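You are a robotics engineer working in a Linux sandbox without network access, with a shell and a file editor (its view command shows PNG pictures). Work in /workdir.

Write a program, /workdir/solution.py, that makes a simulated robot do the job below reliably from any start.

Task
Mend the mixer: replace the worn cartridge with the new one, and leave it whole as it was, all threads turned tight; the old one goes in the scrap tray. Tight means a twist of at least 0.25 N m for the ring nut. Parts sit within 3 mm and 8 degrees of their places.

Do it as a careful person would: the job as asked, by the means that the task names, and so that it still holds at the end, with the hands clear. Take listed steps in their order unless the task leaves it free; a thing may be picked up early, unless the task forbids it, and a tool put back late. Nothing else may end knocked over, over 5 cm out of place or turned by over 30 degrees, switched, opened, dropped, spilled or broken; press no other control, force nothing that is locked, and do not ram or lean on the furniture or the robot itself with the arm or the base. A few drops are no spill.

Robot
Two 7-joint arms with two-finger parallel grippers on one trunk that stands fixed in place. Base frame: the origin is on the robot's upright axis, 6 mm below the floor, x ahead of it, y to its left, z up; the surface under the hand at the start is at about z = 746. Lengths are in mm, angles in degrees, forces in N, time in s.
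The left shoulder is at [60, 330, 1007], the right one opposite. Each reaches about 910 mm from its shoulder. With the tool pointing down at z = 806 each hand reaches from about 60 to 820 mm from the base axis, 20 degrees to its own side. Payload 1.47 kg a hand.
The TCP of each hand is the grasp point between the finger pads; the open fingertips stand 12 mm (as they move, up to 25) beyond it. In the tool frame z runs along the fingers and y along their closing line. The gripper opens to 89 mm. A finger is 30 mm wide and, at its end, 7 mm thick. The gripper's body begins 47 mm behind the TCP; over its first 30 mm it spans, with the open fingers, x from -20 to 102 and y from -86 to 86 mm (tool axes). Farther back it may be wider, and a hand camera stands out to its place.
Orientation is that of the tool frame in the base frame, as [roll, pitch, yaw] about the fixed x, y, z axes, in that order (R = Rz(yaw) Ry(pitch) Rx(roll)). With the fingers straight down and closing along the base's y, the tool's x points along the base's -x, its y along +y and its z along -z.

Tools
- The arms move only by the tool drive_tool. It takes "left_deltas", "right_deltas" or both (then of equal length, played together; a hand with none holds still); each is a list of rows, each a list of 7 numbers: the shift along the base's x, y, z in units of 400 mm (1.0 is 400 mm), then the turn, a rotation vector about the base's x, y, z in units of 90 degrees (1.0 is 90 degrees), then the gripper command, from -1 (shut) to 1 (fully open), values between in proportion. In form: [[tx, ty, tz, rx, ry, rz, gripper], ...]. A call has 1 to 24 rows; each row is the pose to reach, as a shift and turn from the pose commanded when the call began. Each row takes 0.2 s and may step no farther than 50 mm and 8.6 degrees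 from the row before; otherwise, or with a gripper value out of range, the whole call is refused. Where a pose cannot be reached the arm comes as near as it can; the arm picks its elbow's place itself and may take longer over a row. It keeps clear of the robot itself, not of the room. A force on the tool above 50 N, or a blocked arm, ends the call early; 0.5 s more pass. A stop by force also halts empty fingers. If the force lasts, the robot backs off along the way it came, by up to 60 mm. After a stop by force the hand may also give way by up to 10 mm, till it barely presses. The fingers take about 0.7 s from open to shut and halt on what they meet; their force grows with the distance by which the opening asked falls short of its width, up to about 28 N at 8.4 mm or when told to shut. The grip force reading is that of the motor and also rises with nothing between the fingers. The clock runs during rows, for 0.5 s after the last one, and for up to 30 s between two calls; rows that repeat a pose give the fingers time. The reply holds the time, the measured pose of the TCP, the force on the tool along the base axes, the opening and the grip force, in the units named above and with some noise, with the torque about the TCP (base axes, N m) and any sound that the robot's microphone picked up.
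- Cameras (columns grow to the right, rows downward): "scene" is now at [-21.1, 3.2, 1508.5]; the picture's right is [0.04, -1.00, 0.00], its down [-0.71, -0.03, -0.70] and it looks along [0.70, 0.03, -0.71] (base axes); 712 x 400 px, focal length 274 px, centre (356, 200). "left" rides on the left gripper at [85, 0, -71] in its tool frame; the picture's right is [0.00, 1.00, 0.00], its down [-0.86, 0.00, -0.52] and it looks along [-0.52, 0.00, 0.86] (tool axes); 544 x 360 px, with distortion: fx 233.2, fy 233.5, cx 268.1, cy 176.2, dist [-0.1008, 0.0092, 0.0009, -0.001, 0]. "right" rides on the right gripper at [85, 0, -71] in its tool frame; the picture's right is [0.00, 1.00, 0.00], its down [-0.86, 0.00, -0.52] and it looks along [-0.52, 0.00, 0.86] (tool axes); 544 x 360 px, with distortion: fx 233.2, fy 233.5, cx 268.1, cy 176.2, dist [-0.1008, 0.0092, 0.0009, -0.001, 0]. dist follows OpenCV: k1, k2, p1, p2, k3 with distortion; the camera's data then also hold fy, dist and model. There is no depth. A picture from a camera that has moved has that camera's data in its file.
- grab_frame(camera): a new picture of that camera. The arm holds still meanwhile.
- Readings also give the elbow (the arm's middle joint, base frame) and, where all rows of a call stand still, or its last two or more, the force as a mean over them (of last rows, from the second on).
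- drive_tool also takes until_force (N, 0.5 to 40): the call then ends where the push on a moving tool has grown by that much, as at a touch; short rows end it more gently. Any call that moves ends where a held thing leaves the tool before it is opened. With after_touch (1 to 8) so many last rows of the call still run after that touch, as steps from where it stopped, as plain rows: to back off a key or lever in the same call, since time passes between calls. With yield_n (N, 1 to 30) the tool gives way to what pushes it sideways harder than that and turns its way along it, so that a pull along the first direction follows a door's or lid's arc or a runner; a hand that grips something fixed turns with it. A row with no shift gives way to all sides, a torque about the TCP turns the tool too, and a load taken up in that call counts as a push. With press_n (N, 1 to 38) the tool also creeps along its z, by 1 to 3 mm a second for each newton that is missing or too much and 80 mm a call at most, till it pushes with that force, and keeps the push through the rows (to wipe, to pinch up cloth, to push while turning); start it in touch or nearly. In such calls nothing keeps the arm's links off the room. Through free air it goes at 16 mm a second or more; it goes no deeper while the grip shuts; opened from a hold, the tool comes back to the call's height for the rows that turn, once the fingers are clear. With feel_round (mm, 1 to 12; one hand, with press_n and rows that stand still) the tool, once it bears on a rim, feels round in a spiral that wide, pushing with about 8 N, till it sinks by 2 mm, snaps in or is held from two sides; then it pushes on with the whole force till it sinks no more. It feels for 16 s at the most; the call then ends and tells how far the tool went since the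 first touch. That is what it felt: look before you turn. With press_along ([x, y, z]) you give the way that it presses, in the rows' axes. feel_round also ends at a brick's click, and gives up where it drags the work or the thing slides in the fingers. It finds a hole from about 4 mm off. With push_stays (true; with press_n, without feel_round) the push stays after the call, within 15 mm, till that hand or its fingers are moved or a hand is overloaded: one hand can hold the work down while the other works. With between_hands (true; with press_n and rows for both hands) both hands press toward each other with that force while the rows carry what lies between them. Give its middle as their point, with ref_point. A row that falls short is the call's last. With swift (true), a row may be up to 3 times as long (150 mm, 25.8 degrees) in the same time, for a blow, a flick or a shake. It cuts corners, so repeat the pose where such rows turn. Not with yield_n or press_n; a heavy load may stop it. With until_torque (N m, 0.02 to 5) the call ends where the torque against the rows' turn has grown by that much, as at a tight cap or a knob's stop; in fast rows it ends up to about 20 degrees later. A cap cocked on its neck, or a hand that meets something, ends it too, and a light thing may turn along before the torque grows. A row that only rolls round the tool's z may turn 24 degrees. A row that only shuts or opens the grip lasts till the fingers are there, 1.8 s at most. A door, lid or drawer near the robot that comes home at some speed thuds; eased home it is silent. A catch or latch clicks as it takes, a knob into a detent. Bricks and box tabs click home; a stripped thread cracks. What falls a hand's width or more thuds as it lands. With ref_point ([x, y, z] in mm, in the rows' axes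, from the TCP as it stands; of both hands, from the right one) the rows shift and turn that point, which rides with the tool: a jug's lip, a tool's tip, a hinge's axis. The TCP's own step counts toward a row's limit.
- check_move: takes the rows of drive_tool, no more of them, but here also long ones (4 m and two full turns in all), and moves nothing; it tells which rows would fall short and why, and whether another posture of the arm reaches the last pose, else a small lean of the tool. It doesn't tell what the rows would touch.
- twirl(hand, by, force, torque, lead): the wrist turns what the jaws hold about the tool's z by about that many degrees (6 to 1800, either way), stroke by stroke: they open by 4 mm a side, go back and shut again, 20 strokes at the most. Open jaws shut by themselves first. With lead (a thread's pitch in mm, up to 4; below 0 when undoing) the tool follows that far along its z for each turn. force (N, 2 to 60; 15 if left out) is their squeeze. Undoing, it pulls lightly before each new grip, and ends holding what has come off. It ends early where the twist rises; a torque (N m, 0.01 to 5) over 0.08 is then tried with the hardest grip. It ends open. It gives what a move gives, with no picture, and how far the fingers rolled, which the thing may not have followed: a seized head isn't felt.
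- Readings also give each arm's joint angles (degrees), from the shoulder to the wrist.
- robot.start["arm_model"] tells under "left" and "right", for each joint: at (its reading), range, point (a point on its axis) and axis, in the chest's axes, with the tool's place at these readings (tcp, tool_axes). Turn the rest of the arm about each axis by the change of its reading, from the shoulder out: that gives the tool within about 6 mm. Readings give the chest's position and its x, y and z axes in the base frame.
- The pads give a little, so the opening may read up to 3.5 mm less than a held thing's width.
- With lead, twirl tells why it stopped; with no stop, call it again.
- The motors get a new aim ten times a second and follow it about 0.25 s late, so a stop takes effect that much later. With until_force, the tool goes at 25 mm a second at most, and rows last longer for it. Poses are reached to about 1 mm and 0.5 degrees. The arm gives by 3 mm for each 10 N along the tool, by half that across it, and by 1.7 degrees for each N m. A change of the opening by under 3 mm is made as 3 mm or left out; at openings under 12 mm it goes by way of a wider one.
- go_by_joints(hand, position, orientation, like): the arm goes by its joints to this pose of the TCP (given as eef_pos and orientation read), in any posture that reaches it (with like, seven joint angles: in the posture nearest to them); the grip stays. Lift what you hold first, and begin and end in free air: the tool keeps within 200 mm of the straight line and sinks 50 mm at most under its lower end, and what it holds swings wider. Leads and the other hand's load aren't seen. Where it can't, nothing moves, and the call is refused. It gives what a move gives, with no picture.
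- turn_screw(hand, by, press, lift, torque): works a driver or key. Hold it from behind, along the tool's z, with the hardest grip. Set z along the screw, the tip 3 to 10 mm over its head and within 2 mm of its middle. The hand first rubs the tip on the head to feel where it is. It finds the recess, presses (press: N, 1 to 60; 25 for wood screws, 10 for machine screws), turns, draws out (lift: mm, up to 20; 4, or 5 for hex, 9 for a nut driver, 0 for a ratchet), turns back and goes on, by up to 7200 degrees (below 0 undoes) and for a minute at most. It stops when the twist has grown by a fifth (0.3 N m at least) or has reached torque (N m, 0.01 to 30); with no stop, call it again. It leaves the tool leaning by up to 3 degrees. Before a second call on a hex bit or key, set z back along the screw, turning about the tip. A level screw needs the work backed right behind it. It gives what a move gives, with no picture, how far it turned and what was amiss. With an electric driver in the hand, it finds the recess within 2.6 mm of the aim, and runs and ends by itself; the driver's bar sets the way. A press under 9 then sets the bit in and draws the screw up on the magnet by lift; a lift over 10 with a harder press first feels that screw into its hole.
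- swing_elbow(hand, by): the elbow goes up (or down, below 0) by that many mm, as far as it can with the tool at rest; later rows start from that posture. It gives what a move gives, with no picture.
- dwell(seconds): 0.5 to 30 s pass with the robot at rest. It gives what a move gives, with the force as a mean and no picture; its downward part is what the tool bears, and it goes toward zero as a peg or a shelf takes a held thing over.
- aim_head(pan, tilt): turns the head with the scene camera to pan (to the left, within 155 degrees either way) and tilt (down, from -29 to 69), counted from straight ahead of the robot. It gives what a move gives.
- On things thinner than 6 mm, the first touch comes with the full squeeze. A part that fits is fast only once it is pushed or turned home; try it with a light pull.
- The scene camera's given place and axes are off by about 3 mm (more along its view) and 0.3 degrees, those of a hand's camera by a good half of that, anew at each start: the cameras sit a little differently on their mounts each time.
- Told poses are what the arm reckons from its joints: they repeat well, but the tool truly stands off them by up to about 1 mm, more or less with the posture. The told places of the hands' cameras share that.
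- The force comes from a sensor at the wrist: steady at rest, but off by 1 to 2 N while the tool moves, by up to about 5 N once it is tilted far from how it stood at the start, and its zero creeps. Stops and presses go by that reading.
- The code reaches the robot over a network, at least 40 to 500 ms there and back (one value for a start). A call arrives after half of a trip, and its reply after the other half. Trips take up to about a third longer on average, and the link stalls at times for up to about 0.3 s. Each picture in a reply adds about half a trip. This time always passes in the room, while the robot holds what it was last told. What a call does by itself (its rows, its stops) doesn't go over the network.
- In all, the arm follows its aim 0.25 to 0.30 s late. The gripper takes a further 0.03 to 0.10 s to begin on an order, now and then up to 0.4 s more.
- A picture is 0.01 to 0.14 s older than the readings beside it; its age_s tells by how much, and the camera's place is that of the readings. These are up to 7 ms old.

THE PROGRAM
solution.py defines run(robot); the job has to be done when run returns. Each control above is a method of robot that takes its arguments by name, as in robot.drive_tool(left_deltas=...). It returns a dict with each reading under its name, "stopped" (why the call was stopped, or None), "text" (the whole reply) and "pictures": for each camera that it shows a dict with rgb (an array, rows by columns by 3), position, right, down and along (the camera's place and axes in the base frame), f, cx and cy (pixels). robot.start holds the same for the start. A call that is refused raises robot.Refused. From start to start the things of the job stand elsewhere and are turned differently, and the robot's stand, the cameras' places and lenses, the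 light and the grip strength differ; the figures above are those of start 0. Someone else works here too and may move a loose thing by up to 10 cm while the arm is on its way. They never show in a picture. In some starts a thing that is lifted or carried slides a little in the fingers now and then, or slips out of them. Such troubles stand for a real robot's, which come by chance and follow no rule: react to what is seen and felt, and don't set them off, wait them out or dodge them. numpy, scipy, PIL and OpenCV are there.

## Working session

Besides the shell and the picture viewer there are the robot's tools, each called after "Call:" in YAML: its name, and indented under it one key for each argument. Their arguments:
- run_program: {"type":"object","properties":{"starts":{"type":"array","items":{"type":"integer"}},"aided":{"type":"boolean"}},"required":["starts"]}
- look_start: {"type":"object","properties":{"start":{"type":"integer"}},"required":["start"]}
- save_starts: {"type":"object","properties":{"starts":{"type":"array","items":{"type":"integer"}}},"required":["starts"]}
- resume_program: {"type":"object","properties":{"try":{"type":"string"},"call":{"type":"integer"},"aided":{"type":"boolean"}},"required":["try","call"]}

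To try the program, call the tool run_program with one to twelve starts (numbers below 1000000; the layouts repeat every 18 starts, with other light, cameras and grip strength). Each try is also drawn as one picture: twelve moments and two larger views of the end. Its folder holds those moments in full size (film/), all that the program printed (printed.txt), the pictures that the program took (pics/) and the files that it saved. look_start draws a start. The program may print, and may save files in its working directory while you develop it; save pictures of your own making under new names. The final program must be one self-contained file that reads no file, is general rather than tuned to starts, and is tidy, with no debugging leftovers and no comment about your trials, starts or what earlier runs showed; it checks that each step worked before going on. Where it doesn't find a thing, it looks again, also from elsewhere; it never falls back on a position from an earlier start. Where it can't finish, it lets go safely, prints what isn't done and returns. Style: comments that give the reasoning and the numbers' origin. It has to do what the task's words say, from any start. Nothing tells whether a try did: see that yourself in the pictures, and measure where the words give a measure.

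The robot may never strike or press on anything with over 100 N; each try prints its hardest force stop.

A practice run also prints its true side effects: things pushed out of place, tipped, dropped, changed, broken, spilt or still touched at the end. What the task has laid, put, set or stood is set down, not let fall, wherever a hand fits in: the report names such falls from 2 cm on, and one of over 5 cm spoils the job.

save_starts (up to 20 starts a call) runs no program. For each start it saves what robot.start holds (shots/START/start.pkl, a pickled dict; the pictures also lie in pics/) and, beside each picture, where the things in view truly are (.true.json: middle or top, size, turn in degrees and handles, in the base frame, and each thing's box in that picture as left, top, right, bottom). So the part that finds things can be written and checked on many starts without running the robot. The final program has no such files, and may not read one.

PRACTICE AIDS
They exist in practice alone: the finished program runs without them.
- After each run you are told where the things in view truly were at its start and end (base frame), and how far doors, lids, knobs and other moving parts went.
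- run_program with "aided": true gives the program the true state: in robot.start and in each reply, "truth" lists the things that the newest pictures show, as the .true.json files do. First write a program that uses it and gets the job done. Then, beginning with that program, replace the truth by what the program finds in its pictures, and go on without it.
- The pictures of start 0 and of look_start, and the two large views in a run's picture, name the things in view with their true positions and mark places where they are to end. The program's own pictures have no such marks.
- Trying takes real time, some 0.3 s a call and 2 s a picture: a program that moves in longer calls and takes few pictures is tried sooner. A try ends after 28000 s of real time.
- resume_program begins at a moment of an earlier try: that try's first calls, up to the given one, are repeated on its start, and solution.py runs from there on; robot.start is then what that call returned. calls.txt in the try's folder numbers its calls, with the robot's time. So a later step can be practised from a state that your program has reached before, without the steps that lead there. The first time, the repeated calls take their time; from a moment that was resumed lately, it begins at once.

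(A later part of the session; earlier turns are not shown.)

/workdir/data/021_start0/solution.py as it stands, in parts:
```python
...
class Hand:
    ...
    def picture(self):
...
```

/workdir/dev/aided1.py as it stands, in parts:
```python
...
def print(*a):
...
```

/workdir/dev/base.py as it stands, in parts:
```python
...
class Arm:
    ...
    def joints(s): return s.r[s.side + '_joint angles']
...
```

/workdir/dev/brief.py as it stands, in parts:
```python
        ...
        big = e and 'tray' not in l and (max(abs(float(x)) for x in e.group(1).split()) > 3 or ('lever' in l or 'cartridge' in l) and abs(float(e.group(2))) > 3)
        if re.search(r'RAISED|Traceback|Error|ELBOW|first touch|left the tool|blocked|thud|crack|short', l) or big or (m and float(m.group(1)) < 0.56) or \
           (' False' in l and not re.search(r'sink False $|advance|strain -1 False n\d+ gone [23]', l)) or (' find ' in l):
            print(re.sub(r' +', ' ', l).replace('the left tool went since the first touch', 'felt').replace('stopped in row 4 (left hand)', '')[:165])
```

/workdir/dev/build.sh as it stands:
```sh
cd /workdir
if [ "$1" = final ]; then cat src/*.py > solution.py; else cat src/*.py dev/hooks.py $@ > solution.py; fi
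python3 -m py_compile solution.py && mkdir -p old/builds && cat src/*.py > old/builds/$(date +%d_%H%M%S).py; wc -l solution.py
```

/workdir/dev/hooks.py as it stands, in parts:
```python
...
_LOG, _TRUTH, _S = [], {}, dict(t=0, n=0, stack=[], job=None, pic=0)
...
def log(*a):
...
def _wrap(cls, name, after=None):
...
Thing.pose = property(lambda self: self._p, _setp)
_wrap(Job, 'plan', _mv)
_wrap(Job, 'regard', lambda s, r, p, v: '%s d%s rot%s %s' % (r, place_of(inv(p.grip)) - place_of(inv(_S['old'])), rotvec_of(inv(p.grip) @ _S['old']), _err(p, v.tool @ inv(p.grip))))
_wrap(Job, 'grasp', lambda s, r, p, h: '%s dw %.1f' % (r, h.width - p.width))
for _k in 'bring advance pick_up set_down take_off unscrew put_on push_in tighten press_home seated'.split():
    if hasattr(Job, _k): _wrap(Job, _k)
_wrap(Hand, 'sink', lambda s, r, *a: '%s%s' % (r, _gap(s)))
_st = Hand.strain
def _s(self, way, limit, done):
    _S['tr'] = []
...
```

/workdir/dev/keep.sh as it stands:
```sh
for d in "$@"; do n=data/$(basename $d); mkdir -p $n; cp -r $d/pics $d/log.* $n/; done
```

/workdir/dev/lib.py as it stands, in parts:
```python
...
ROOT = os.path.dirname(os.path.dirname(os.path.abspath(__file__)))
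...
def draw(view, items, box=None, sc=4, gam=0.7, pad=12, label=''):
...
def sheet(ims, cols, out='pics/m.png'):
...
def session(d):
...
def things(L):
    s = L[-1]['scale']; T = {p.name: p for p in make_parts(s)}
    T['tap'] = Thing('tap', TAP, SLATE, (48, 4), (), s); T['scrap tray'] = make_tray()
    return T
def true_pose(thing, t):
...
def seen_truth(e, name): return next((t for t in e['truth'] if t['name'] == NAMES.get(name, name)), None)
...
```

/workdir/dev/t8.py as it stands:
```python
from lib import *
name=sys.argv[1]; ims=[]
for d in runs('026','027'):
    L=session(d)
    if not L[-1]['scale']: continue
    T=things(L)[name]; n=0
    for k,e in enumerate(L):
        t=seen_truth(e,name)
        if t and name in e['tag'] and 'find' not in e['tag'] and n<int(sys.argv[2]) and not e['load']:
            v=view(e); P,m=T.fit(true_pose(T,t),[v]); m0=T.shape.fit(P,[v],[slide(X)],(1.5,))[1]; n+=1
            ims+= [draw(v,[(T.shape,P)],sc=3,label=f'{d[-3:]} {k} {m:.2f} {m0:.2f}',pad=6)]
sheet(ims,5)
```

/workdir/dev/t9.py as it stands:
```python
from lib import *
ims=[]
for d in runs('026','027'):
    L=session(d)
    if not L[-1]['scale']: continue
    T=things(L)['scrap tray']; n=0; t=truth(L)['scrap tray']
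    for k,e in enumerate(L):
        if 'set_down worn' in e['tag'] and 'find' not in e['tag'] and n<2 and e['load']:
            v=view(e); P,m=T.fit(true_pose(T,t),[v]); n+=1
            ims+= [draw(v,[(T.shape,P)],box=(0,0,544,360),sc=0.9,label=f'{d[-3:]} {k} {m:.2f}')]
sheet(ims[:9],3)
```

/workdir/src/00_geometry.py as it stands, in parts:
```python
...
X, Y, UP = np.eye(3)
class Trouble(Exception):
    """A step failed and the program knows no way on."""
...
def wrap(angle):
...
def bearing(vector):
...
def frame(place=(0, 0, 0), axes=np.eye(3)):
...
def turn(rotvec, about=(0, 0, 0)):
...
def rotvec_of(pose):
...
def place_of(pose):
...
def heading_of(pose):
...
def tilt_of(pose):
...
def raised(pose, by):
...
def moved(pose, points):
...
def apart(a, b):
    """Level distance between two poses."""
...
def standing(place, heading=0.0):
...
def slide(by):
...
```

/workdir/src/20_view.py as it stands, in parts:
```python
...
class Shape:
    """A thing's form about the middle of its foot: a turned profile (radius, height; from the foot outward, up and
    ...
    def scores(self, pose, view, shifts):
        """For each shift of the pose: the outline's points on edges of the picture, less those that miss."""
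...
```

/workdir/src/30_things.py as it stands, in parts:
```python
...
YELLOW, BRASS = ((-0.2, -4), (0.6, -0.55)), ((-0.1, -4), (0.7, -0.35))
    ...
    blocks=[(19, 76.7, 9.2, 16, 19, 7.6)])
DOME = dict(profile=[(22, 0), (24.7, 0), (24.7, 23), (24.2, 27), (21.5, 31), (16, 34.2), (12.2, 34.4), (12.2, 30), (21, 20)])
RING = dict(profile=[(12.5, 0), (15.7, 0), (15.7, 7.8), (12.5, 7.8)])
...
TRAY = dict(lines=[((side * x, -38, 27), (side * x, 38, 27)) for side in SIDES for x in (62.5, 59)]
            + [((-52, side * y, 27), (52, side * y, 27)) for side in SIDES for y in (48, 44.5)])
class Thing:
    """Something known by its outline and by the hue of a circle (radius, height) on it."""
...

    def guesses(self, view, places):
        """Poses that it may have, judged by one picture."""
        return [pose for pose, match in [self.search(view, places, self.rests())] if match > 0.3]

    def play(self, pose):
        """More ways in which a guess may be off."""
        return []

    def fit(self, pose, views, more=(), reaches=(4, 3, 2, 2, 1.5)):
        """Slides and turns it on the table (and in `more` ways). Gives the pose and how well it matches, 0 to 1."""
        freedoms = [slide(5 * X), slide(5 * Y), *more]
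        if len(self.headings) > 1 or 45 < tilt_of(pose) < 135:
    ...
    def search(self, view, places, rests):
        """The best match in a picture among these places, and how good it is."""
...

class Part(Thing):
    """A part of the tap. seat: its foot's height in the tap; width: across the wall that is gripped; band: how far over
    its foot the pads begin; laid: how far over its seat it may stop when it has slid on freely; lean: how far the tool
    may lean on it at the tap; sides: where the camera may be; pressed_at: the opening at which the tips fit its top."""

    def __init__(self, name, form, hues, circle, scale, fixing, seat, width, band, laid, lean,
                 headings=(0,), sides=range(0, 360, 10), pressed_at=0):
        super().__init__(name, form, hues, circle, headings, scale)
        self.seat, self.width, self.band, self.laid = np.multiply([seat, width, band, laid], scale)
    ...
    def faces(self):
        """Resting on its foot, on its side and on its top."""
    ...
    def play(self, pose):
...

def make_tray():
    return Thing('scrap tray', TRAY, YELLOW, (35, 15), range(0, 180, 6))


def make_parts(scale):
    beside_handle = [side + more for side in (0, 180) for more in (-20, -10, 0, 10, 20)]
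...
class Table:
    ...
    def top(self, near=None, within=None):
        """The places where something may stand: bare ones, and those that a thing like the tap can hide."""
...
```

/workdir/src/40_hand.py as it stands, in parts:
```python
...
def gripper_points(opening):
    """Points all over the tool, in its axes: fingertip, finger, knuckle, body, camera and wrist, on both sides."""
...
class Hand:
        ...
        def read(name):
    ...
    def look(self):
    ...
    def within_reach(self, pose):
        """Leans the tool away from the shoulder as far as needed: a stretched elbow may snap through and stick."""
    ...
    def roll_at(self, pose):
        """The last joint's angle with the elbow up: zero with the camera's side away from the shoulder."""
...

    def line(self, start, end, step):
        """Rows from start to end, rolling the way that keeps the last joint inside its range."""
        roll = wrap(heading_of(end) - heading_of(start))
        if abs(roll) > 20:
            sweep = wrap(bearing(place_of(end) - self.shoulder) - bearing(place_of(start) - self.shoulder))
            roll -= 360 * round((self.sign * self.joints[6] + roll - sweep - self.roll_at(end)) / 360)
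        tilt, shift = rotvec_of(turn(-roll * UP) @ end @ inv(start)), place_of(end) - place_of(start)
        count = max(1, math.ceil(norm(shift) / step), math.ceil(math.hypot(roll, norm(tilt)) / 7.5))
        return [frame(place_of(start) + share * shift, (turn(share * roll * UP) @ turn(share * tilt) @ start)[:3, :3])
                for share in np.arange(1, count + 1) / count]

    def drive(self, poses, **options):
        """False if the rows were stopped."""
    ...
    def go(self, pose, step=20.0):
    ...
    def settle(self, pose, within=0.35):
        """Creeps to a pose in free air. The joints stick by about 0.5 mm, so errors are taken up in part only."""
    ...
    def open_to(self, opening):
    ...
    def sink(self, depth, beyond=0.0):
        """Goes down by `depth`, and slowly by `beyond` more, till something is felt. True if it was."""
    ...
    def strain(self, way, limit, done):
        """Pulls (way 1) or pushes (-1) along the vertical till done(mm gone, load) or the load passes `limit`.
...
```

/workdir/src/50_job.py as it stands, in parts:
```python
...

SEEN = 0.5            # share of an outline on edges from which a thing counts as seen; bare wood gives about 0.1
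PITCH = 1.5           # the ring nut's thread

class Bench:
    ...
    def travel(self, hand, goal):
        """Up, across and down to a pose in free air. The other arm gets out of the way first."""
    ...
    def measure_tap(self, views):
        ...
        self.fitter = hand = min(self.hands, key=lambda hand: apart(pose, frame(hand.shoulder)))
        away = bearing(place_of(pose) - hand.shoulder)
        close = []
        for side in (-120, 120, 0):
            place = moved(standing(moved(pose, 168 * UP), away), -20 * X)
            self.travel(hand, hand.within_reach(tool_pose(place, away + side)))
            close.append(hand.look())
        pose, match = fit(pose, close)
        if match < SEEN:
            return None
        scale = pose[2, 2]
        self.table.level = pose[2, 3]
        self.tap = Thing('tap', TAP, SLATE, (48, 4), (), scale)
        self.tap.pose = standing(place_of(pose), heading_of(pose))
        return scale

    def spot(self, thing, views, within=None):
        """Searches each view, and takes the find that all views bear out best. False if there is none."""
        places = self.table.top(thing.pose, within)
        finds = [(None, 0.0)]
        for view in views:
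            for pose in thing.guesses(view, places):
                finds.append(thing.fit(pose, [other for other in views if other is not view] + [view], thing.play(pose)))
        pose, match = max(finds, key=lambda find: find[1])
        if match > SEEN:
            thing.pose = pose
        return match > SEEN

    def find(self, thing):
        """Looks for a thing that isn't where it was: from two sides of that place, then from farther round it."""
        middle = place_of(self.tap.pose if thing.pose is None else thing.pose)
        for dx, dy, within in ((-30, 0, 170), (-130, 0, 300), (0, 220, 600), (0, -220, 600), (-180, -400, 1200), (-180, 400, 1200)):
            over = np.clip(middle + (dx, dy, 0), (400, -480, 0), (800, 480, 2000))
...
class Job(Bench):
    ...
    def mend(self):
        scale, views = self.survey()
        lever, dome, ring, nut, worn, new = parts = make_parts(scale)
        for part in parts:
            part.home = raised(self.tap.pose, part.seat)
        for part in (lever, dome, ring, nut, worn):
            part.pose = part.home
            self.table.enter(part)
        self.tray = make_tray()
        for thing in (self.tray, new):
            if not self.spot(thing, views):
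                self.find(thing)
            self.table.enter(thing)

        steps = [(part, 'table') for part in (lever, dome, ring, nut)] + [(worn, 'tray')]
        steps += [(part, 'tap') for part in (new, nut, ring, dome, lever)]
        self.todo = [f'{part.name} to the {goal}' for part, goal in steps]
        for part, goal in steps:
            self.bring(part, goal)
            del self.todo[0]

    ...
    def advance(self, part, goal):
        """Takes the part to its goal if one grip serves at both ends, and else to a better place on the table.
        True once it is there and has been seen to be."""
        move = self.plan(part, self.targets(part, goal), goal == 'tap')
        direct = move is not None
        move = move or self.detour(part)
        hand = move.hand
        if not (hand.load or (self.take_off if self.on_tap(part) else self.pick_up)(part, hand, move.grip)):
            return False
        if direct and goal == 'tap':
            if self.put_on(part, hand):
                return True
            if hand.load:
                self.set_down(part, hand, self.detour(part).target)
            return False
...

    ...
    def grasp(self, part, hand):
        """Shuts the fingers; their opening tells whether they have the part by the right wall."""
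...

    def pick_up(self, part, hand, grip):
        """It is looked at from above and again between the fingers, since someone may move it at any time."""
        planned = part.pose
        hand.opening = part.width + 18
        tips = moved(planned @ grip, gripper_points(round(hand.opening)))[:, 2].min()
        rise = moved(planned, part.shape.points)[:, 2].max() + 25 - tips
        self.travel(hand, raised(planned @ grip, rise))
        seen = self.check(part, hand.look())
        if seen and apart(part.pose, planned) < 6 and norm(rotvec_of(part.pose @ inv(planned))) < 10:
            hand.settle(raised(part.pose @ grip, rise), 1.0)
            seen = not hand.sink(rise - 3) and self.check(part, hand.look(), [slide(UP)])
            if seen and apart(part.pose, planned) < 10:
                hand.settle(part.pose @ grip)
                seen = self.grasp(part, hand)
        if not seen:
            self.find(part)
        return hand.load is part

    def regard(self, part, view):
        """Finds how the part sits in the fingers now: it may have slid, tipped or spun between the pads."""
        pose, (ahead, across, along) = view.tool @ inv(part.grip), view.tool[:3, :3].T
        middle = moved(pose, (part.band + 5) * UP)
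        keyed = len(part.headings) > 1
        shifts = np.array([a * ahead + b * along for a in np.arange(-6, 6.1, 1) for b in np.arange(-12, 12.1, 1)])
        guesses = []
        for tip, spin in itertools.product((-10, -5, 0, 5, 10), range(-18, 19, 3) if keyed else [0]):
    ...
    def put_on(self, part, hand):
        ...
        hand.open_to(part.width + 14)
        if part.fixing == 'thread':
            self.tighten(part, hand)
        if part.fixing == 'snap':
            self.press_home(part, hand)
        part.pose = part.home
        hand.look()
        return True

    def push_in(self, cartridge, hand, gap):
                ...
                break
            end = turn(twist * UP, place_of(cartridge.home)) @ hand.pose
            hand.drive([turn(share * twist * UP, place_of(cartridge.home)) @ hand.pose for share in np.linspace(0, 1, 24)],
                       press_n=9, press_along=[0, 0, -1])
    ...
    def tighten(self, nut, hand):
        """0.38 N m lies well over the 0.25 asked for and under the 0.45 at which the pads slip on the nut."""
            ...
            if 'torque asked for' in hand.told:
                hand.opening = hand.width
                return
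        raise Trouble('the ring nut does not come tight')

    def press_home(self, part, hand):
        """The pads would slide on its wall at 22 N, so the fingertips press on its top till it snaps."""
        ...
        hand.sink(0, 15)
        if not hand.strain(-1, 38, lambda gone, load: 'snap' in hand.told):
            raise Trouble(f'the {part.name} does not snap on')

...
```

View /workdir/pics/m.png

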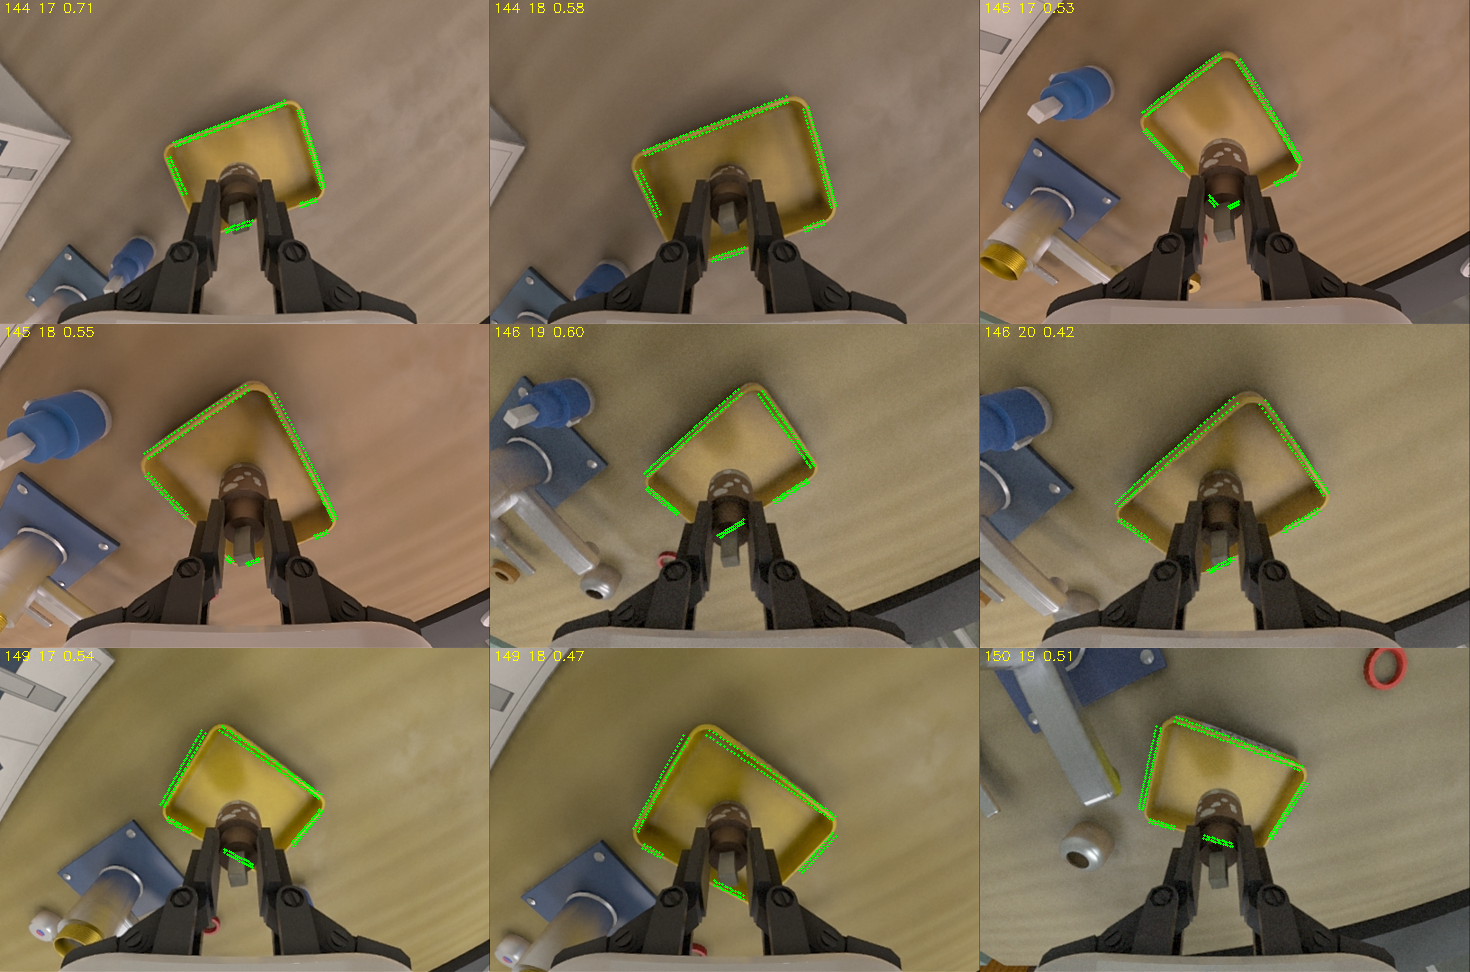

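```bash
cd /workdir && grep -n "stop ring" runs/027_start149/log.txt | grep -E "plan|regard" | cut -c1-150 | sed 's/  */ /g' | tail -14; cat > dev/ed.py <<'E'
import glob
def sub(old, new):
    hits = [f for f in sorted(glob.glob('/workdir/src/*.py')) + ['/workdir/dev/hooks.py'] if old in open(f).read()]
    assert len(hits) == 1 and open(hits[0]).read().count(old) == 1, (hits, old)
    s = open(hits[0]).read().replace(old, new); open(hits[0], 'w').write(s)
def method(name, new, cls=None):
    """replaces a whole method or function"""
    import re
    for f in sorted(glob.glob('/workdir/src/*.py')):
        s = open(f).read(); k = s.find('class ' + cls) if cls else 0
        if k < 0: continue
        m = re.search(r'^( *)def ' + name + r'\(.*?\n(?:(?:\1 .*)?\n)*', s[k:], re.M)
        if m:
            old = m.group(0).rstrip('\n')
            open(f, 'w').write(s[:k] + s[k:].replace(old, new.strip('\n'), 1)); return
    raise KeyError(name)
E
python3 - <<'E'
import sys; sys.path.insert(0,'/workdir/dev')
from ed import *
sub("(12.2, 34.4), (12.2, 30), (21, 20)]","(12.2, 34.4), (13.5, 30), (21, 19)]")
sub('''def make_tray():
    return Thing('scrap tray', TRAY, YELLOW, (35, 15), range(0, 180, 6))


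''','')
sub('''class Part(Thing):''','''class Tray(Thing):
    def __init__(self):
        super().__init__('scrap tray', TRAY, YELLOW, (35, 15), range(0, 180, 6))

    def fit(self, pose, views, more=(), reaches=(6, 4, 3, 2, 2, 1.5)):
        """Its length and its width may each be some percent off the drawing."""
        stretches = [pose @ np.diag(shares) @ inv(pose) for shares in 0.01 * np.eye(4)[:2]]
        pose, match = super().fit(pose, views, [*more, *stretches], reaches)
        return standing(place_of(pose), heading_of(pose)), match


class Part(Thing):''')
sub("self.tray = make_tray()","self.tray = Tray()")
method('line','''
    def line(self, start, end, step):
        """Rows from start to end, rolling the way that keeps the last joint inside its range."""
        tilt = Rotation.align_vectors([end[:3, 2]], [start[:3, 2]])[0].as_rotvec(degrees=True)
        roll, shift = -heading_of(inv(turn(tilt) @ start) @ end), place_of(end) - place_of(start)
        if abs(roll) > 20:
            sweep = wrap(bearing(place_of(end) - self.shoulder) - bearing(place_of(start) - self.shoulder))
            roll -= 360 * round((self.sign * self.joints[6] + roll - sweep - self.roll_at(end)) / 360)
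        count = max(1, math.ceil(norm(shift) / step), math.ceil(math.hypot(roll, norm(tilt)) / 7.5))
        return [frame(place_of(start) + share * shift, (turn(share * tilt) @ start @ turn(-share * roll * UP))[:3, :3])
                for share in np.arange(1, count + 1) / count]
''','Hand')
method('guesses','''
    def guesses(self, view, places):
        """It may have fallen on another face, or back on the tap. A plain ring is the same either way up."""
        upright, lying, upturned = self.faces()
        finds = [self.search(view, places, [turn(heading * UP) @ lying for heading in range(0, 360, 12)])]
        if self.fixing != 'none':
            finds.append(self.search(view, places, [rest @ upturned for rest in self.rests()]))
        if self.pose is not None and apart(self.pose, self.home) < 80:
            finds.append(self.search(view, place_of(self.home) + np.outer(np.arange(45), UP), self.rests()))
        return super().guesses(view, places) + [pose for pose, match in finds if match > 0.3]
''','Part')
method('spot','''
    def spot(self, thing, views, within=None):
        """Searches each view, and takes the find that all views bear out best. False if there is none.
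        A pose that is not flat on the table has to match clearly better than one that is."""
        places = self.table.top(thing.pose, within)
        finds = [(None, 0.0)]
        for view in views:
            order = [other for other in views if other is not view] + [view]
            for guess in thing.guesses(view, places):
                flat, free = thing.fit(guess, order), thing.fit(guess, order, thing.play(guess))
                finds.append(free if free[1] > 1.2 * flat[1] else (flat[0], max(flat[1], free[1])))
        pose, match = max(finds, key=lambda find: find[1])
        if match > FOUND:
            thing.pose = pose
        return match > FOUND
''')
method('check','''
    def check(self, thing, view):
        """Corrects a thing's pose from one picture. False if it is not within 30 mm of where it was thought to be."""
        rests = thing.rests() if tilt_of(thing.pose) < 3 else [frame(axes=thing.pose[:3, :3])]
        places = self.table.top(thing.pose, 30)
        places[:, 2] = thing.pose[2, 3]
        kept, found = thing.fit(thing.pose, [view]), thing.search(view, places, rests)
        pose, match = found if found[1] > max(kept[1] + 0.04, FOUND) else kept
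        if match > CONFIRMED:
            thing.pose = pose
        return match > CONFIRMED
''')
sub('''SEEN = 0.5            # share of an outline on edges from which a thing counts as seen; bare wood gives about 0.1
''','''# Shares of an outline that have to lie on edges: anywhere, and where the thing is expected. Bare wood gives about 0.1;
# chrome mirrors the table, so that half of its contour may not show.
FOUND, CONFIRMED = 0.5, 0.38
''')
sub("        if match < SEEN:","        if match < FOUND:")
method('pick_up','''
    def pick_up(self, part, hand, grip):
        """It is looked at from above and again between the fingers, since someone may move it at any time.
        The two pictures together also give its height."""
        planned = part.pose
        hand.opening = part.width + 18
        tips = moved(planned @ grip, gripper_points(round(hand.opening)))[:, 2].min()
        rise = moved(planned, part.shape.points)[:, 2].max() + 25 - tips
        self.travel(hand, hand.within_reach(raised(planned @ grip, rise)))
        views = [hand.look()]
        seen = self.check(part, views[0])
        if seen and apart(part.pose, planned) < 6 and norm(rotvec_of(part.pose @ inv(planned))) < 10:
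            planned = part.pose
            hand.settle(hand.within_reach(raised(planned @ grip, rise - 15)), 1.0)
            blocked = hand.sink(rise - 18)
            views.append(hand.look())
            seen = self.check(part, views[1]) and not blocked
            if seen and apart(part.pose, planned) < 4:
                part.pose = part.fit(part.pose, views, [slide(UP)])[0]
                hand.settle(part.pose @ grip)
                seen = self.grasp(part, hand)
        if not seen:
            self.find(part)
        return hand.load is part
''')
sub('''        if part.fixing == 'thread':
            self.tighten(part, hand)
        if part.fixing == 'snap':
            self.press_home(part, hand)
        part.pose = part.home
        hand.look()
        return True
''','''        fasten = {'thread': self.tighten, 'snap': self.press_home}.get(part.fixing)
        fast = not fasten or fasten(part, hand)
        return self.seated(part, hand) and fast

    def seated(self, part, hand):
        """Looks how high the part sits on the tap, since it may have slid in the fingers after it was last seen."""
        if part.fixing == 'snap':
            hand.go(hand.within_reach(raised(hand.pose, 8)))
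        hand.open_to(part.width + 18)
        rises = np.arange(-3, 20, 0.25)
        rise = rises[np.argmax(part.shape.scores(part.home, hand.look(), np.outer(rises, UP)))]
        part.pose = raised(part.home, rise * (rise > 2.5))
        return rise <= 2.5
''')
sub('''                hand.opening = hand.width
                return
        raise Trouble('the ring nut does not come tight')''','''                return True
        return False''')
sub('''        if not hand.strain(-1, 38, lambda gone, load: 'snap' in hand.told):
            raise Trouble(f'the {part.name} does not snap on')''','''        return hand.strain(-1, 38, lambda gone, load: 'snap' in hand.told)''')
sub('''            end = turn(twist * UP, place_of(cartridge.home)) @ hand.pose
''','')
sub('''_wrap(Job, 'plan', _mv)''','''_wrap(Job, 'plan', _mv)
_sc = Shape.scores
def _scs(self, pose, view, shifts):
    r = _sc(self, pose, view, shifts)
    if _S['stack'] and _S['stack'][-1].startswith('seated'):
        k = r.argmax(); log('   rise %.2f score %.0f next %.0f' % (shifts[k, 2], r[k], r[np.abs(shifts[:, 2] - shifts[k, 2]) > 2.5].max()))
    return r
Shape.scores = _scs''')
s=open('/workdir/dev/lib.py').read().replace('make_tray()','Tray()'); open('/workdir/dev/lib.py','w').write(s)
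E
python3 -c "
import scipy; print(scipy.__version__)
from scipy.spatial.transform import Rotation as R
print(R.align_vectors([[0,0,-1.]],[[0,0,-1.]])[0].as_rotvec(), R.align_vectors([[0,1e-9,-1.]],[[0,0,-1.]])[0].as_rotvec(), R.align_vectors([[0,0.5,-0.866]],[[0,0,-1.]])[0].as_rotvec(degrees=True))"; python3 dev/t9.py; sed -i "s/or (' find ' in l)/or (' find ' in l) or (' rise ' in l and (abs(float(l.split()[-5])) > 1.3 or float(l.split()[-1]) > 0.7 * float(l.split()[-3])))/; s/float(m.group(1)) < 0.56/float(m.group(1)) < 0.5/" dev/brief.py; sh dev/build.sh
```

```text
238: 784 c355 p75 regard stop ring None d[-0.2 -0.1 -0. ] rot[-0. -0. 0.] ERR [2. 0.9 1.3] yaw 25.5 truetilt 90 
243: 789 c359 p76 plan stop ring None 
244: 789 c359 p76 plan stop ring None 
245: 789 c359 p76 plan stop ring left cost 14 side 180 lean 90 -> [516. 60. 751.9] h-178.9 t90.0 
251: 798 c367 p79 regard stop ring None d[-0.1 0. -0. ] rot[-0. 0. -0.] ERR [2.5 0.9 1.7] yaw -19.7 truetilt 90 
256: 803 c371 p80 plan stop ring None 
257: 803 c371 p80 plan stop ring None 
258: 803 c371 p80 plan stop ring left cost 14 side 180 lean 90 -> [516. 60. 751.9] h-178.9 t90.0 
264: 816 c383 p83 regard stop ring None d[-0.6 -0. -0. ] rot[ 0. -0. 0.] ERR [1.7 0.9 2.5] yaw 0.2 truetilt 90 
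271: 828 c391 p86 plan stop ring None 
272: 828 c391 p86 plan stop ring left cost 114 side 180 lean 62 -> [517. 60. 735.9] h151.1 t0.0 
279: 859 c405 p89 regard stop ring None d[-0.5 -0.3 0. ] rot[ 0. 0. -0.] ERR [-0.3 -0.3 2.2] yaw 24.8 truetilt 0 
284: 864 c409 p90 plan stop ring left cost 1 side 170 lean 0 -> [676.3 149.3 837.3] h-178.9 t0.0 
290: 883 c422 p93 regard stop ring None d[-0.3 -0.1 0. ] rot[ 0. -0. 0.] ERR [ 2.2 -0.3 1.2] yaw 25.9 truetilt 0 
1.16.1
[0. 0. 0.] [1.e-09 0.e+00 0.e+00] [30.00072778  0.          0.        ]
1265 solution.py
```

Call:
run_program:
  starts: [147,148,150,151,152,153,154,155]
  aided: true

```text
start 147: the program ran to its end; ended at 673 s after 314 calls; force stops 0; side effects: none; picture: runs/028_start147/film.png
truly, at the start (base frame, mm): new cartridge middle [642.0, -207.0, 768.0], turned -112.0 degrees; dome cover middle [710.0, 128.0, 831.0], turned -88.0 degrees; tap lever middle [680.0, 127.0, 864.0], turned -88.0 degrees; scrap top [806.0, -190.0, 736.0], turned -76.0 degrees
truly, at the end (base frame, mm): dome cover middle [710.0, 128.0, 831.0], turned -93.0 degrees; tap lever middle [680.0, 127.0, 864.0], turned -88.0 degrees; worn cartridge middle [807.0, -188.0, 772.0], turned -124.0 degrees; scrap top [806.0, -190.0, 736.0], turned -76.0 degrees

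start 148: the program ran to its end; ended at 693 s after 250 calls; force stops 0; side effects: none; picture: runs/028_start148/film.png
truly, at the start (base frame, mm): new cartridge middle [657.0, -19.0, 770.0], turned -110.0 degrees; dome cover middle [717.0, 88.0, 832.0], turned -92.0 degrees; tap lever middle [688.0, 90.0, 864.0], turned -92.0 degrees; scrap top [584.0, -162.0, 739.0], turned 55.0 degrees; scrap tray middle [584.0, -162.0, 748.0], turned 55.0 degrees
truly, at the end (base frame, mm): new cartridge middle [716.0, 88.0, 829.0], turned -92.0 degrees; hot stop ring middle [717.0, 89.0, 838.0], turned -83.0 degrees; dome cover middle [717.0, 88.0, 832.0], turned -92.0 degrees; tap lever middle [635.0, 134.0, 746.0], turned -84.0 degrees; worn cartridge middle [583.0, -161.0, 774.0], turned -111.0 degrees; scrap top [584.0, -162.0, 739.0], turned 55.0 degrees
Stopped: no hand can get at the lever. Not done: lever to the tap.

start 150: the program ran to its end; ended at 802 s after 284 calls; force stops 0; side effects: none; picture: runs/028_start150/film.png
truly, at the start (base frame, mm): new cartridge middle [765.0, 81.0, 765.0], turned 43.0 degrees; dome cover middle [690.0, 224.0, 828.0], turned -91.0 degrees; tap lever middle [661.0, 225.0, 860.0], turned -91.0 degrees; scrap top [531.0, 154.0, 734.0], turned 50.0 degrees; scrap tray middle [531.0, 154.0, 743.0], turned 50.0 degrees
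truly, at the end (base frame, mm): new cartridge middle [689.0, 225.0, 825.0], turned -91.0 degrees; hot stop ring middle [690.0, 224.0, 834.0], turned -89.0 degrees; dome cover middle [690.0, 224.0, 828.0], turned -99.0 degrees; tap lever middle [768.0, 306.0, 742.0], turned -159.0 degrees; worn cartridge middle [531.0, 155.0, 769.0], turned -98.0 degrees; scrap top [531.0, 154.0, 734.0], turned 50.0 degrees; scrap tray middle [531.0, 154.0, 743.0], turned 50.0 degrees
Stopped: no hand can get at the lever. Not done: lever to the tap.

start 151: the program ran to its end; ended at 632 s after 278 calls; force stops 0; side effects: none; picture: runs/028_start151/film.png
truly, at the start (base frame, mm): new cartridge middle [541.0, 259.0, 769.0], turned 147.0 degrees; dome cover middle [669.0, 238.0, 831.0], turned -87.0 degrees; tap lever middle [639.0, 237.0, 864.0], turned -87.0 degrees; scrap top [510.0, 54.0, 737.0], turned -13.0 degrees; scrap tray middle [510.0, 54.0, 747.0], turned -13.0 degrees
truly, at the end (base frame, mm): dome cover middle [669.0, 238.0, 831.0], turned -88.0 degrees; tap lever middle [639.0, 236.0, 864.0], turned -86.0 degrees; worn cartridge middle [512.0, 55.0, 773.0], turned -116.0 degrees; scrap top [510.0, 54.0, 737.0], turned -13.0 degrees

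start 152: the program ran to its end; ended at 880 s after 327 calls; force stops 0; side effects: none; picture: runs/028_start152/film.png
truly, at the start (base frame, mm): new cartridge middle [714.0, -126.0, 770.0], turned 112.0 degrees; dome cover middle [669.0, 180.0, 831.0], turned -87.0 degrees; tap lever middle [641.0, 178.0, 862.0], turned -87.0 degrees; scrap top [685.0, 32.0, 740.0], turned -103.0 degrees
truly, at the end (base frame, mm): dome cover middle [669.0, 180.0, 831.0], turned -90.0 degrees; tap lever middle [641.0, 179.0, 862.0], turned -88.0 degrees; worn cartridge middle [684.0, 31.0, 774.0], turned -98.0 degrees; scrap top [685.0, 32.0, 740.0], turned -103.0 degrees

start 153: the program ran to its end; ended at 635 s after 280 calls; force stops 0; side effects: none; picture: runs/028_start153/film.png
truly, at the start (base frame, mm): new cartridge middle [527.0, -64.0, 775.0], turned -45.0 degrees; dome cover middle [723.0, 163.0, 840.0], turned -92.0 degrees; tap lever middle [693.0, 164.0, 873.0], turned -92.0 degrees; scrap top [692.0, -88.0, 742.0], turned -79.0 degrees
truly, at the end (base frame, mm): dome cover middle [723.0, 163.0, 840.0], turned -91.0 degrees; tap lever middle [693.0, 164.0, 873.0], turned -91.0 degrees; worn cartridge middle [691.0, -84.0, 779.0], turned -104.0 degrees; scrap top [692.0, -88.0, 742.0], turned -79.0 degrees

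start 154: the program ran to its end; ended at 643 s after 285 calls; force stops 0; side effects: none; picture: runs/028_start154/film.png
truly, at the start (base frame, mm): new cartridge middle [722.0, 24.0, 776.0], turned -36.0 degrees; dome cover middle [719.0, 161.0, 840.0], turned -96.0 degrees; tap lever middle [689.0, 164.0, 874.0], turned -96.0 degrees; scrap top [582.0, -149.0, 743.0], turned -124.0 degrees; scrap tray middle [582.0, -149.0, 753.0], turned -124.0 degrees
truly, at the end (base frame, mm): dome cover middle [719.0, 161.0, 840.0], turned -95.0 degrees; tap lever middle [689.0, 163.0, 874.0], turned -94.0 degrees; worn cartridge middle [583.0, -147.0, 780.0], turned -123.0 degrees; scrap top [582.0, -149.0, 743.0], turned -124.0 degrees

start 155: the program ran to its end; ended at 717 s after 271 calls; force stops 0; side effects: none; picture: runs/028_start155/film.png
truly, at the start (base frame, mm): new cartridge middle [576.0, 206.0, 768.0], turned 123.0 degrees; dome cover middle [703.0, 304.0, 834.0], turned -84.0 degrees; tap lever middle [672.0, 301.0, 867.0], turned -84.0 degrees; scrap top [546.0, 56.0, 735.0], turned -102.0 degrees
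truly, at the end (base frame, mm): dome cover middle [703.0, 304.0, 834.0], turned -84.0 degrees; tap lever middle [672.0, 300.0, 867.0], turned -83.0 degrees; worn cartridge middle [547.0, 57.0, 772.0], turned -96.0 degrees; scrap top [546.0, 56.0, 735.0], turned -102.0 degrees
```

```bash
cd /workdir && python3 dev/brief.py 028
```

```text
== 028_start147   673 c314 p49  END cpu 50
 69 c 25 p 8 spot scrap tray True m0.00 [ 808. -189. 730.7] h103.3 t0.0 ERR [ 2. 1. 11.7] yaw -90.7 truetilt 0 (10s cpu)
 69 c 25 p 8 spot new cartridge True m0.00 [ 644.4 -207.9 730.7] h150.4 t0.0 ERR [ 1.2 -0.3 -1.3] yaw -7.6 truetilt 0 (18s cpu)
 339 c127 p19 check worn cartridge True m0.63 [466. -6.5 730.7] h-88.9 t0.0 ERR [ 1. -1.9 -1.3] yaw 89.1 truetilt 0 
 339 c127 p19 pick_up worn cartridge False 
 341 c129 p20 pick_up worn cartridge False 
 617 c277 p45 rise 0.00 score 67 next 47
 647 c294 p48 said: felt: [-0.3, 0.3, 0.1] | : it sank and bears again, or is held from two sides; the commanded pose is now t
== 028_start148 Stopped: no hand can get at the lever. Not done: lever to the tap.  693 c250 p39  END cpu 57
 70 c 25 p 8 spot scrap tray True m0.00 [ 584.3 -160.5 733.8] h54.7 t0.0 ERR [ 0.3 1.5 12.8] yaw 89.7 truetilt 0 (9s cpu)
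 70 c 25 p 8 spot new cartridge True m0.00 [659. -17.5 733.8] h163.4 t0.0 ERR [ 0.7 1.9 -1.3] yaw 3.4 truetilt 0 (16s cpu)
 640 c230 p34 said: : the held thing left the tool; the commanded pose is now the measured one
 642 c233 p35 rise 0.00 score 68 next 48
 660 c242 p37 said: heard: thud | stopped in row 15 (left hand): the held thing left the tool; the commanded pose is now the measured one
 660 c242 p37 put_on lever RAISED Lost()
 660 c242 p37 advance lever RAISED Lost()
 666 c246 p39 find lever None m0.81 [666.3 138.8 739.2] h-172.7 t15.3 ERR [ 0.3 1.3 -0.7] yaw 1.3 truetilt 17 (19s cpu)
 666 c246 p39 advance lever RAISED Trouble('no hand can get at the lever')
 666 c246 p39 bring lever RAISED Trouble('no hand can get at the lever')
== 028_start150 Stopped: no hand can get at the lever. Not done: lever to the tap.  802 c284 p43  END cpu 61
 78 c 24 p 8 spot scrap tray True m0.00 [532.1 155.3 730.4] h50.3 t0.0 ERR [ 1.1 1.3 14.4] yaw 90.3 truetilt 0 (8s cpu)
 78 c 24 p 8 spot new cartridge True m0.00 [764.9 83.7 730.4] h-50.0 t0.0 ERR [0.7 1.7 0.6] yaw -3.0 truetilt 0 (19s cpu)
 176 c 64 p12 check dome True m0.46 [523.5 315.2 730.4] h179.5 t0.0 ERR [-0.5 0.2 -0.2] yaw 7.5 truetilt 0 
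 411 c129 p20 check new cartridge True m0.63 [764.1 81.5 730.4] h-50.5 t0.0 ERR [-0.1 -0.6 0.6] yaw -3.5 truetilt 0 
 417 c132 p21 check new cartridge True m0.58 [764.3 81.6 730.4] h-51.2 t0.0 ERR [ 0.1 -0.5 0.6] yaw -4.2 truetilt 0 
 435 c141 p22 regard new cartridge None d[-0.2 -0.1 0. ] rot[-0.1 -0. -0.5] ERR [-1. -0.5 -0.4] yaw -4.4 truetilt 0 
 688 c227 p34 said: felt: [0.1, -0.6, -0.2]
 696 c233 p36 check dome True m0.46 [523.3 315.7 730.4] h179.5 t0.0 ERR [-0.7 0.7 -0.2] yaw 7.5 truetilt 0 
 728 c248 p38 said: felt: [-1.2, 0.1, 0.1] | : it sank and bears again, or is held from two sides; the commanded pose is now t
 772 c276 p41 said: heard: thud | stopped in row 9 (left hand): the held thing left the tool; the commanded pose is now the measured one
 772 c276 p41 put_on lever RAISED Lost()
 772 c276 p41 advance lever RAISED Lost()
 779 c280 p43 spot lever True m0.83 [758.4 334.6 751.4] h-70.4 t173.0 ERR [ 1.5 1. -2.1] yaw 178.6 truetilt 177 (14s cpu)
 779 c280 p43 find lever None m0.83 [758.4 334.6 751.4] h-70.4 t173.0 ERR [ 1.5 1. -2.1] yaw 178.6 truetilt 177 (14s cpu)
 779 c280 p43 advance lever RAISED Trouble('no hand can get at the lever')
 779 c280 p43 bring lever RAISED Trouble('no hand can get at the lever')
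== 028_start151   632 c278 p39  END cpu 35
 68 c 24 p 8 spot scrap tray True m0.00 [512.5 55.3 735.2] h167.8 t0.0 ERR [ 2.5 1.3 15.2] yaw -89.2 truetilt 0 (7s cpu)
 68 c 24 p 8 spot new cartridge True m0.58 [540.5 259. 735.2] h60.1 t0.0 ERR [0.1 1.2 1.3] yaw 3.1 truetilt 0 (9s cpu)
 531 c204 p30 said: felt: [1.0, 0.0, 0.0] | : it sank and bears again, or is held from two sides; the commanded pose is now th
 567 c228 p34 said: felt: [-0.9, 0.0, 0.1] | : it sank and bears again, or is held from two sides; the commanded pose is now t
 587 c245 p35 rise -0.25 score 64 next 55
== 028_start152   880 c327 p49  END cpu 50
 80 c 25 p 8 spot scrap tray True m0.00 [685.2 31.5 737.8] h77.4 t0.0 ERR [ 0.2 -0.5 14.8] yaw -89.6 truetilt 0 (10s cpu)
 80 c 25 p 8 spot new cartridge True m0.00 [ 713. -126.5 737.8] h16.6 t0.0 ERR [ 0.3 -0.1 1.7] yaw -5.4 truetilt 0 (12s cpu)
 330 c 94 p14 said: stopped in row 6 (left hand): the held thing left the tool; the commanded pose is now the measured one
 330 c 94 p14 take_off ring nut RAISED Lost()
 330 c 94 p14 advance ring nut RAISED Lost()
 341 c 99 p16 find ring nut None m0.65 [669.1 179.2 826.5] h2.1 t0.0 ERR [ 0.1 -0.8 1.5] yaw 178.1 truetilt 0 
 459 c142 p19 regard worn cartridge None d[ 0.3 -0.2 -0. ] rot[-0. 0. 4.] ERR [0.6 0.3 0.9] yaw -4.5 truetilt 1 
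 468 c148 p21 check worn cartridge True m0.74 [686.1 30.9 741.3] h81.7 t0.0 ERR [2.2 1.2 1.2] yaw -90.3 truetilt 0 
 472 c150 p22 check new cartridge True m0.72 [ 712.5 -126.9 737.8] h27.0 t0.0 ERR [-0.4 -0.3 1.7] yaw 5.0 truetilt 0 
 472 c150 p22 pick_up new cartridge False 
 474 c152 p23 check new cartridge True m0.74 [ 712.4 -126.9 737.8] h110.7 t0.0 ERR [-2. 0.3 1.7] yaw 88.7 truetilt 0 
 474 c152 p23 pick_up new cartridge False 
 482 c155 p24 pick_up new cartridge False 
 491 c158 p25 check new cartridge True m0.73 [ 712.5 -126.8 737.8] h30.0 t0.0 ERR [-0.4 -0.1 1.7] yaw 8.0 truetilt 0 
 496 c161 p26 check new cartridge True m0.76 [ 712.8 -126.7 737.8] h26.7 t0.0 ERR [-0.1 -0.2 1.7] yaw 4.7 truetilt 0 
 511 c170 p27 regard new cartridge None d[ 0.4 -0.1 0. ] rot[-0.9 0. 2.4] ERR [-0.6 -0.1 0.5] yaw 3.3 truetilt 1 
 511 c170 p27 put_on new cartridge False 
== 028_start153   635 c280 p39  END cpu 44
 68 c 24 p 8 spot scrap tray True m0.00 [692.6 -84.9 739.5] h101.5 t0.0 ERR [ 0.6 3.1 15.5] yaw -89.5 truetilt 0 (10s cpu)
 68 c 24 p 8 spot new cartridge True m0.00 [528. -62.6 739.5] h-136.9 t0.0 ERR [-0. 0.4 0.9] yaw -1.9 truetilt 0 (15s cpu)
 343 c119 p17 regard worn cartridge None d[ 0.4 0.1 -0. ] rot[-0.4 0. 1.7] ERR [-0. -1.1 1.4] yaw -3.1 truetilt 1 
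 349 c124 p19 check worn cartridge True m0.62 [692.9 -84.6 743. ] h-107.7 t0.0 ERR [ 1.5 -1.9 0.4] yaw 86.3 truetilt 0 
 530 c200 p30 said: felt: [1.0, 0.2, -0.1] | : it sank and bears again, or is held from two sides; the commanded pose is now t
 565 c224 p34 said: felt: [-0.5, -0.1, 0.1] | : it sank and bears again, or is held from two sides; the commanded pose is now 
== 028_start154   643 c285 p39  END cpu 43
 68 c 24 p 8 spot scrap tray True m0.00 [ 585.1 -147. 740.5] h56.5 t0.0 ERR [ 3.1 2. 14.5] yaw -89.5 truetilt 0 (9s cpu)
 68 c 24 p 8 spot new cartridge True m0.00 [724.7 26. 740.5] h-127.0 t0.0 ERR [1.9 0.9 0.7] yaw -1.0 truetilt 0 (15s cpu)
 596 c252 p35 rise -0.25 score 52 next 37
== 028_start155   717 c271 p39  END cpu 39
 72 c 24 p 8 spot scrap tray True m0.00 [548.1 57.7 733.3] h77.7 t0.0 ERR [ 2.1 1.7 15.3] yaw -90.3 truetilt 0 (8s cpu)
 72 c 24 p 8 spot new cartridge True m0.00 [574.9 206.9 733.3] h32.7 t0.0 ERR [0.1 1.7 1.9] yaw -0.3 truetilt 0 (15s cpu)
 356 c119 p17 regard worn cartridge None d[ 0.1 -0.1 -0. ] rot[-0. 0. 5.6] ERR [0.3 0.5 1.3] yaw -5.7 truetilt 1 
 421 c161 p23 rise -1.00 score 59 next 44
 468 c176 p26 said: felt: [0.0, -0.1, -0.3]
 564 c184 p27 rise -1.50 score 52 next 15
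 610 c204 p30 said: felt: [0.7, -0.8, -0.5]
 656 c232 p34 said: : the held thing left the tool; the commanded pose is now the measured one
```

```bash
cd /workdir
sed -i "s/runs('026','027')/runs('026','027','028')/" dev/t8.py; sed -i "s/and 'find' not in e\['tag'\]/and 'pick_up' in e['tag'] and 'find' not in e['tag']/" dev/t8.py; cat > dev/t10.py <<'E'
from lib import *
ims=[]
for d,ks in (('028_start152',(22,23,25,26,27)),('028_start150',(20,21,22)),('028_start155',(17,21))):
    L=session(ROOT+'/data/'+d)
    for k in ks:
        e=L[k]; name='new cartridge' if 'new' in e['tag'] else 'worn cartridge'; T=things(L)[name]; t=seen_truth(e,name); v=view(e)
        P=true_pose(T,t); P,m=T.shape.fit(P,[v],[slide(X),slide(Y),slide(UP)])
        ims+= [draw(v,[(T.shape,P)],sc=3.2,label=f'{d[-3:]} {k} {m:.2f}',pad=4)]
sheet(ims,5)
E
python3 dev/t10.py
```

```text
(no output)
```

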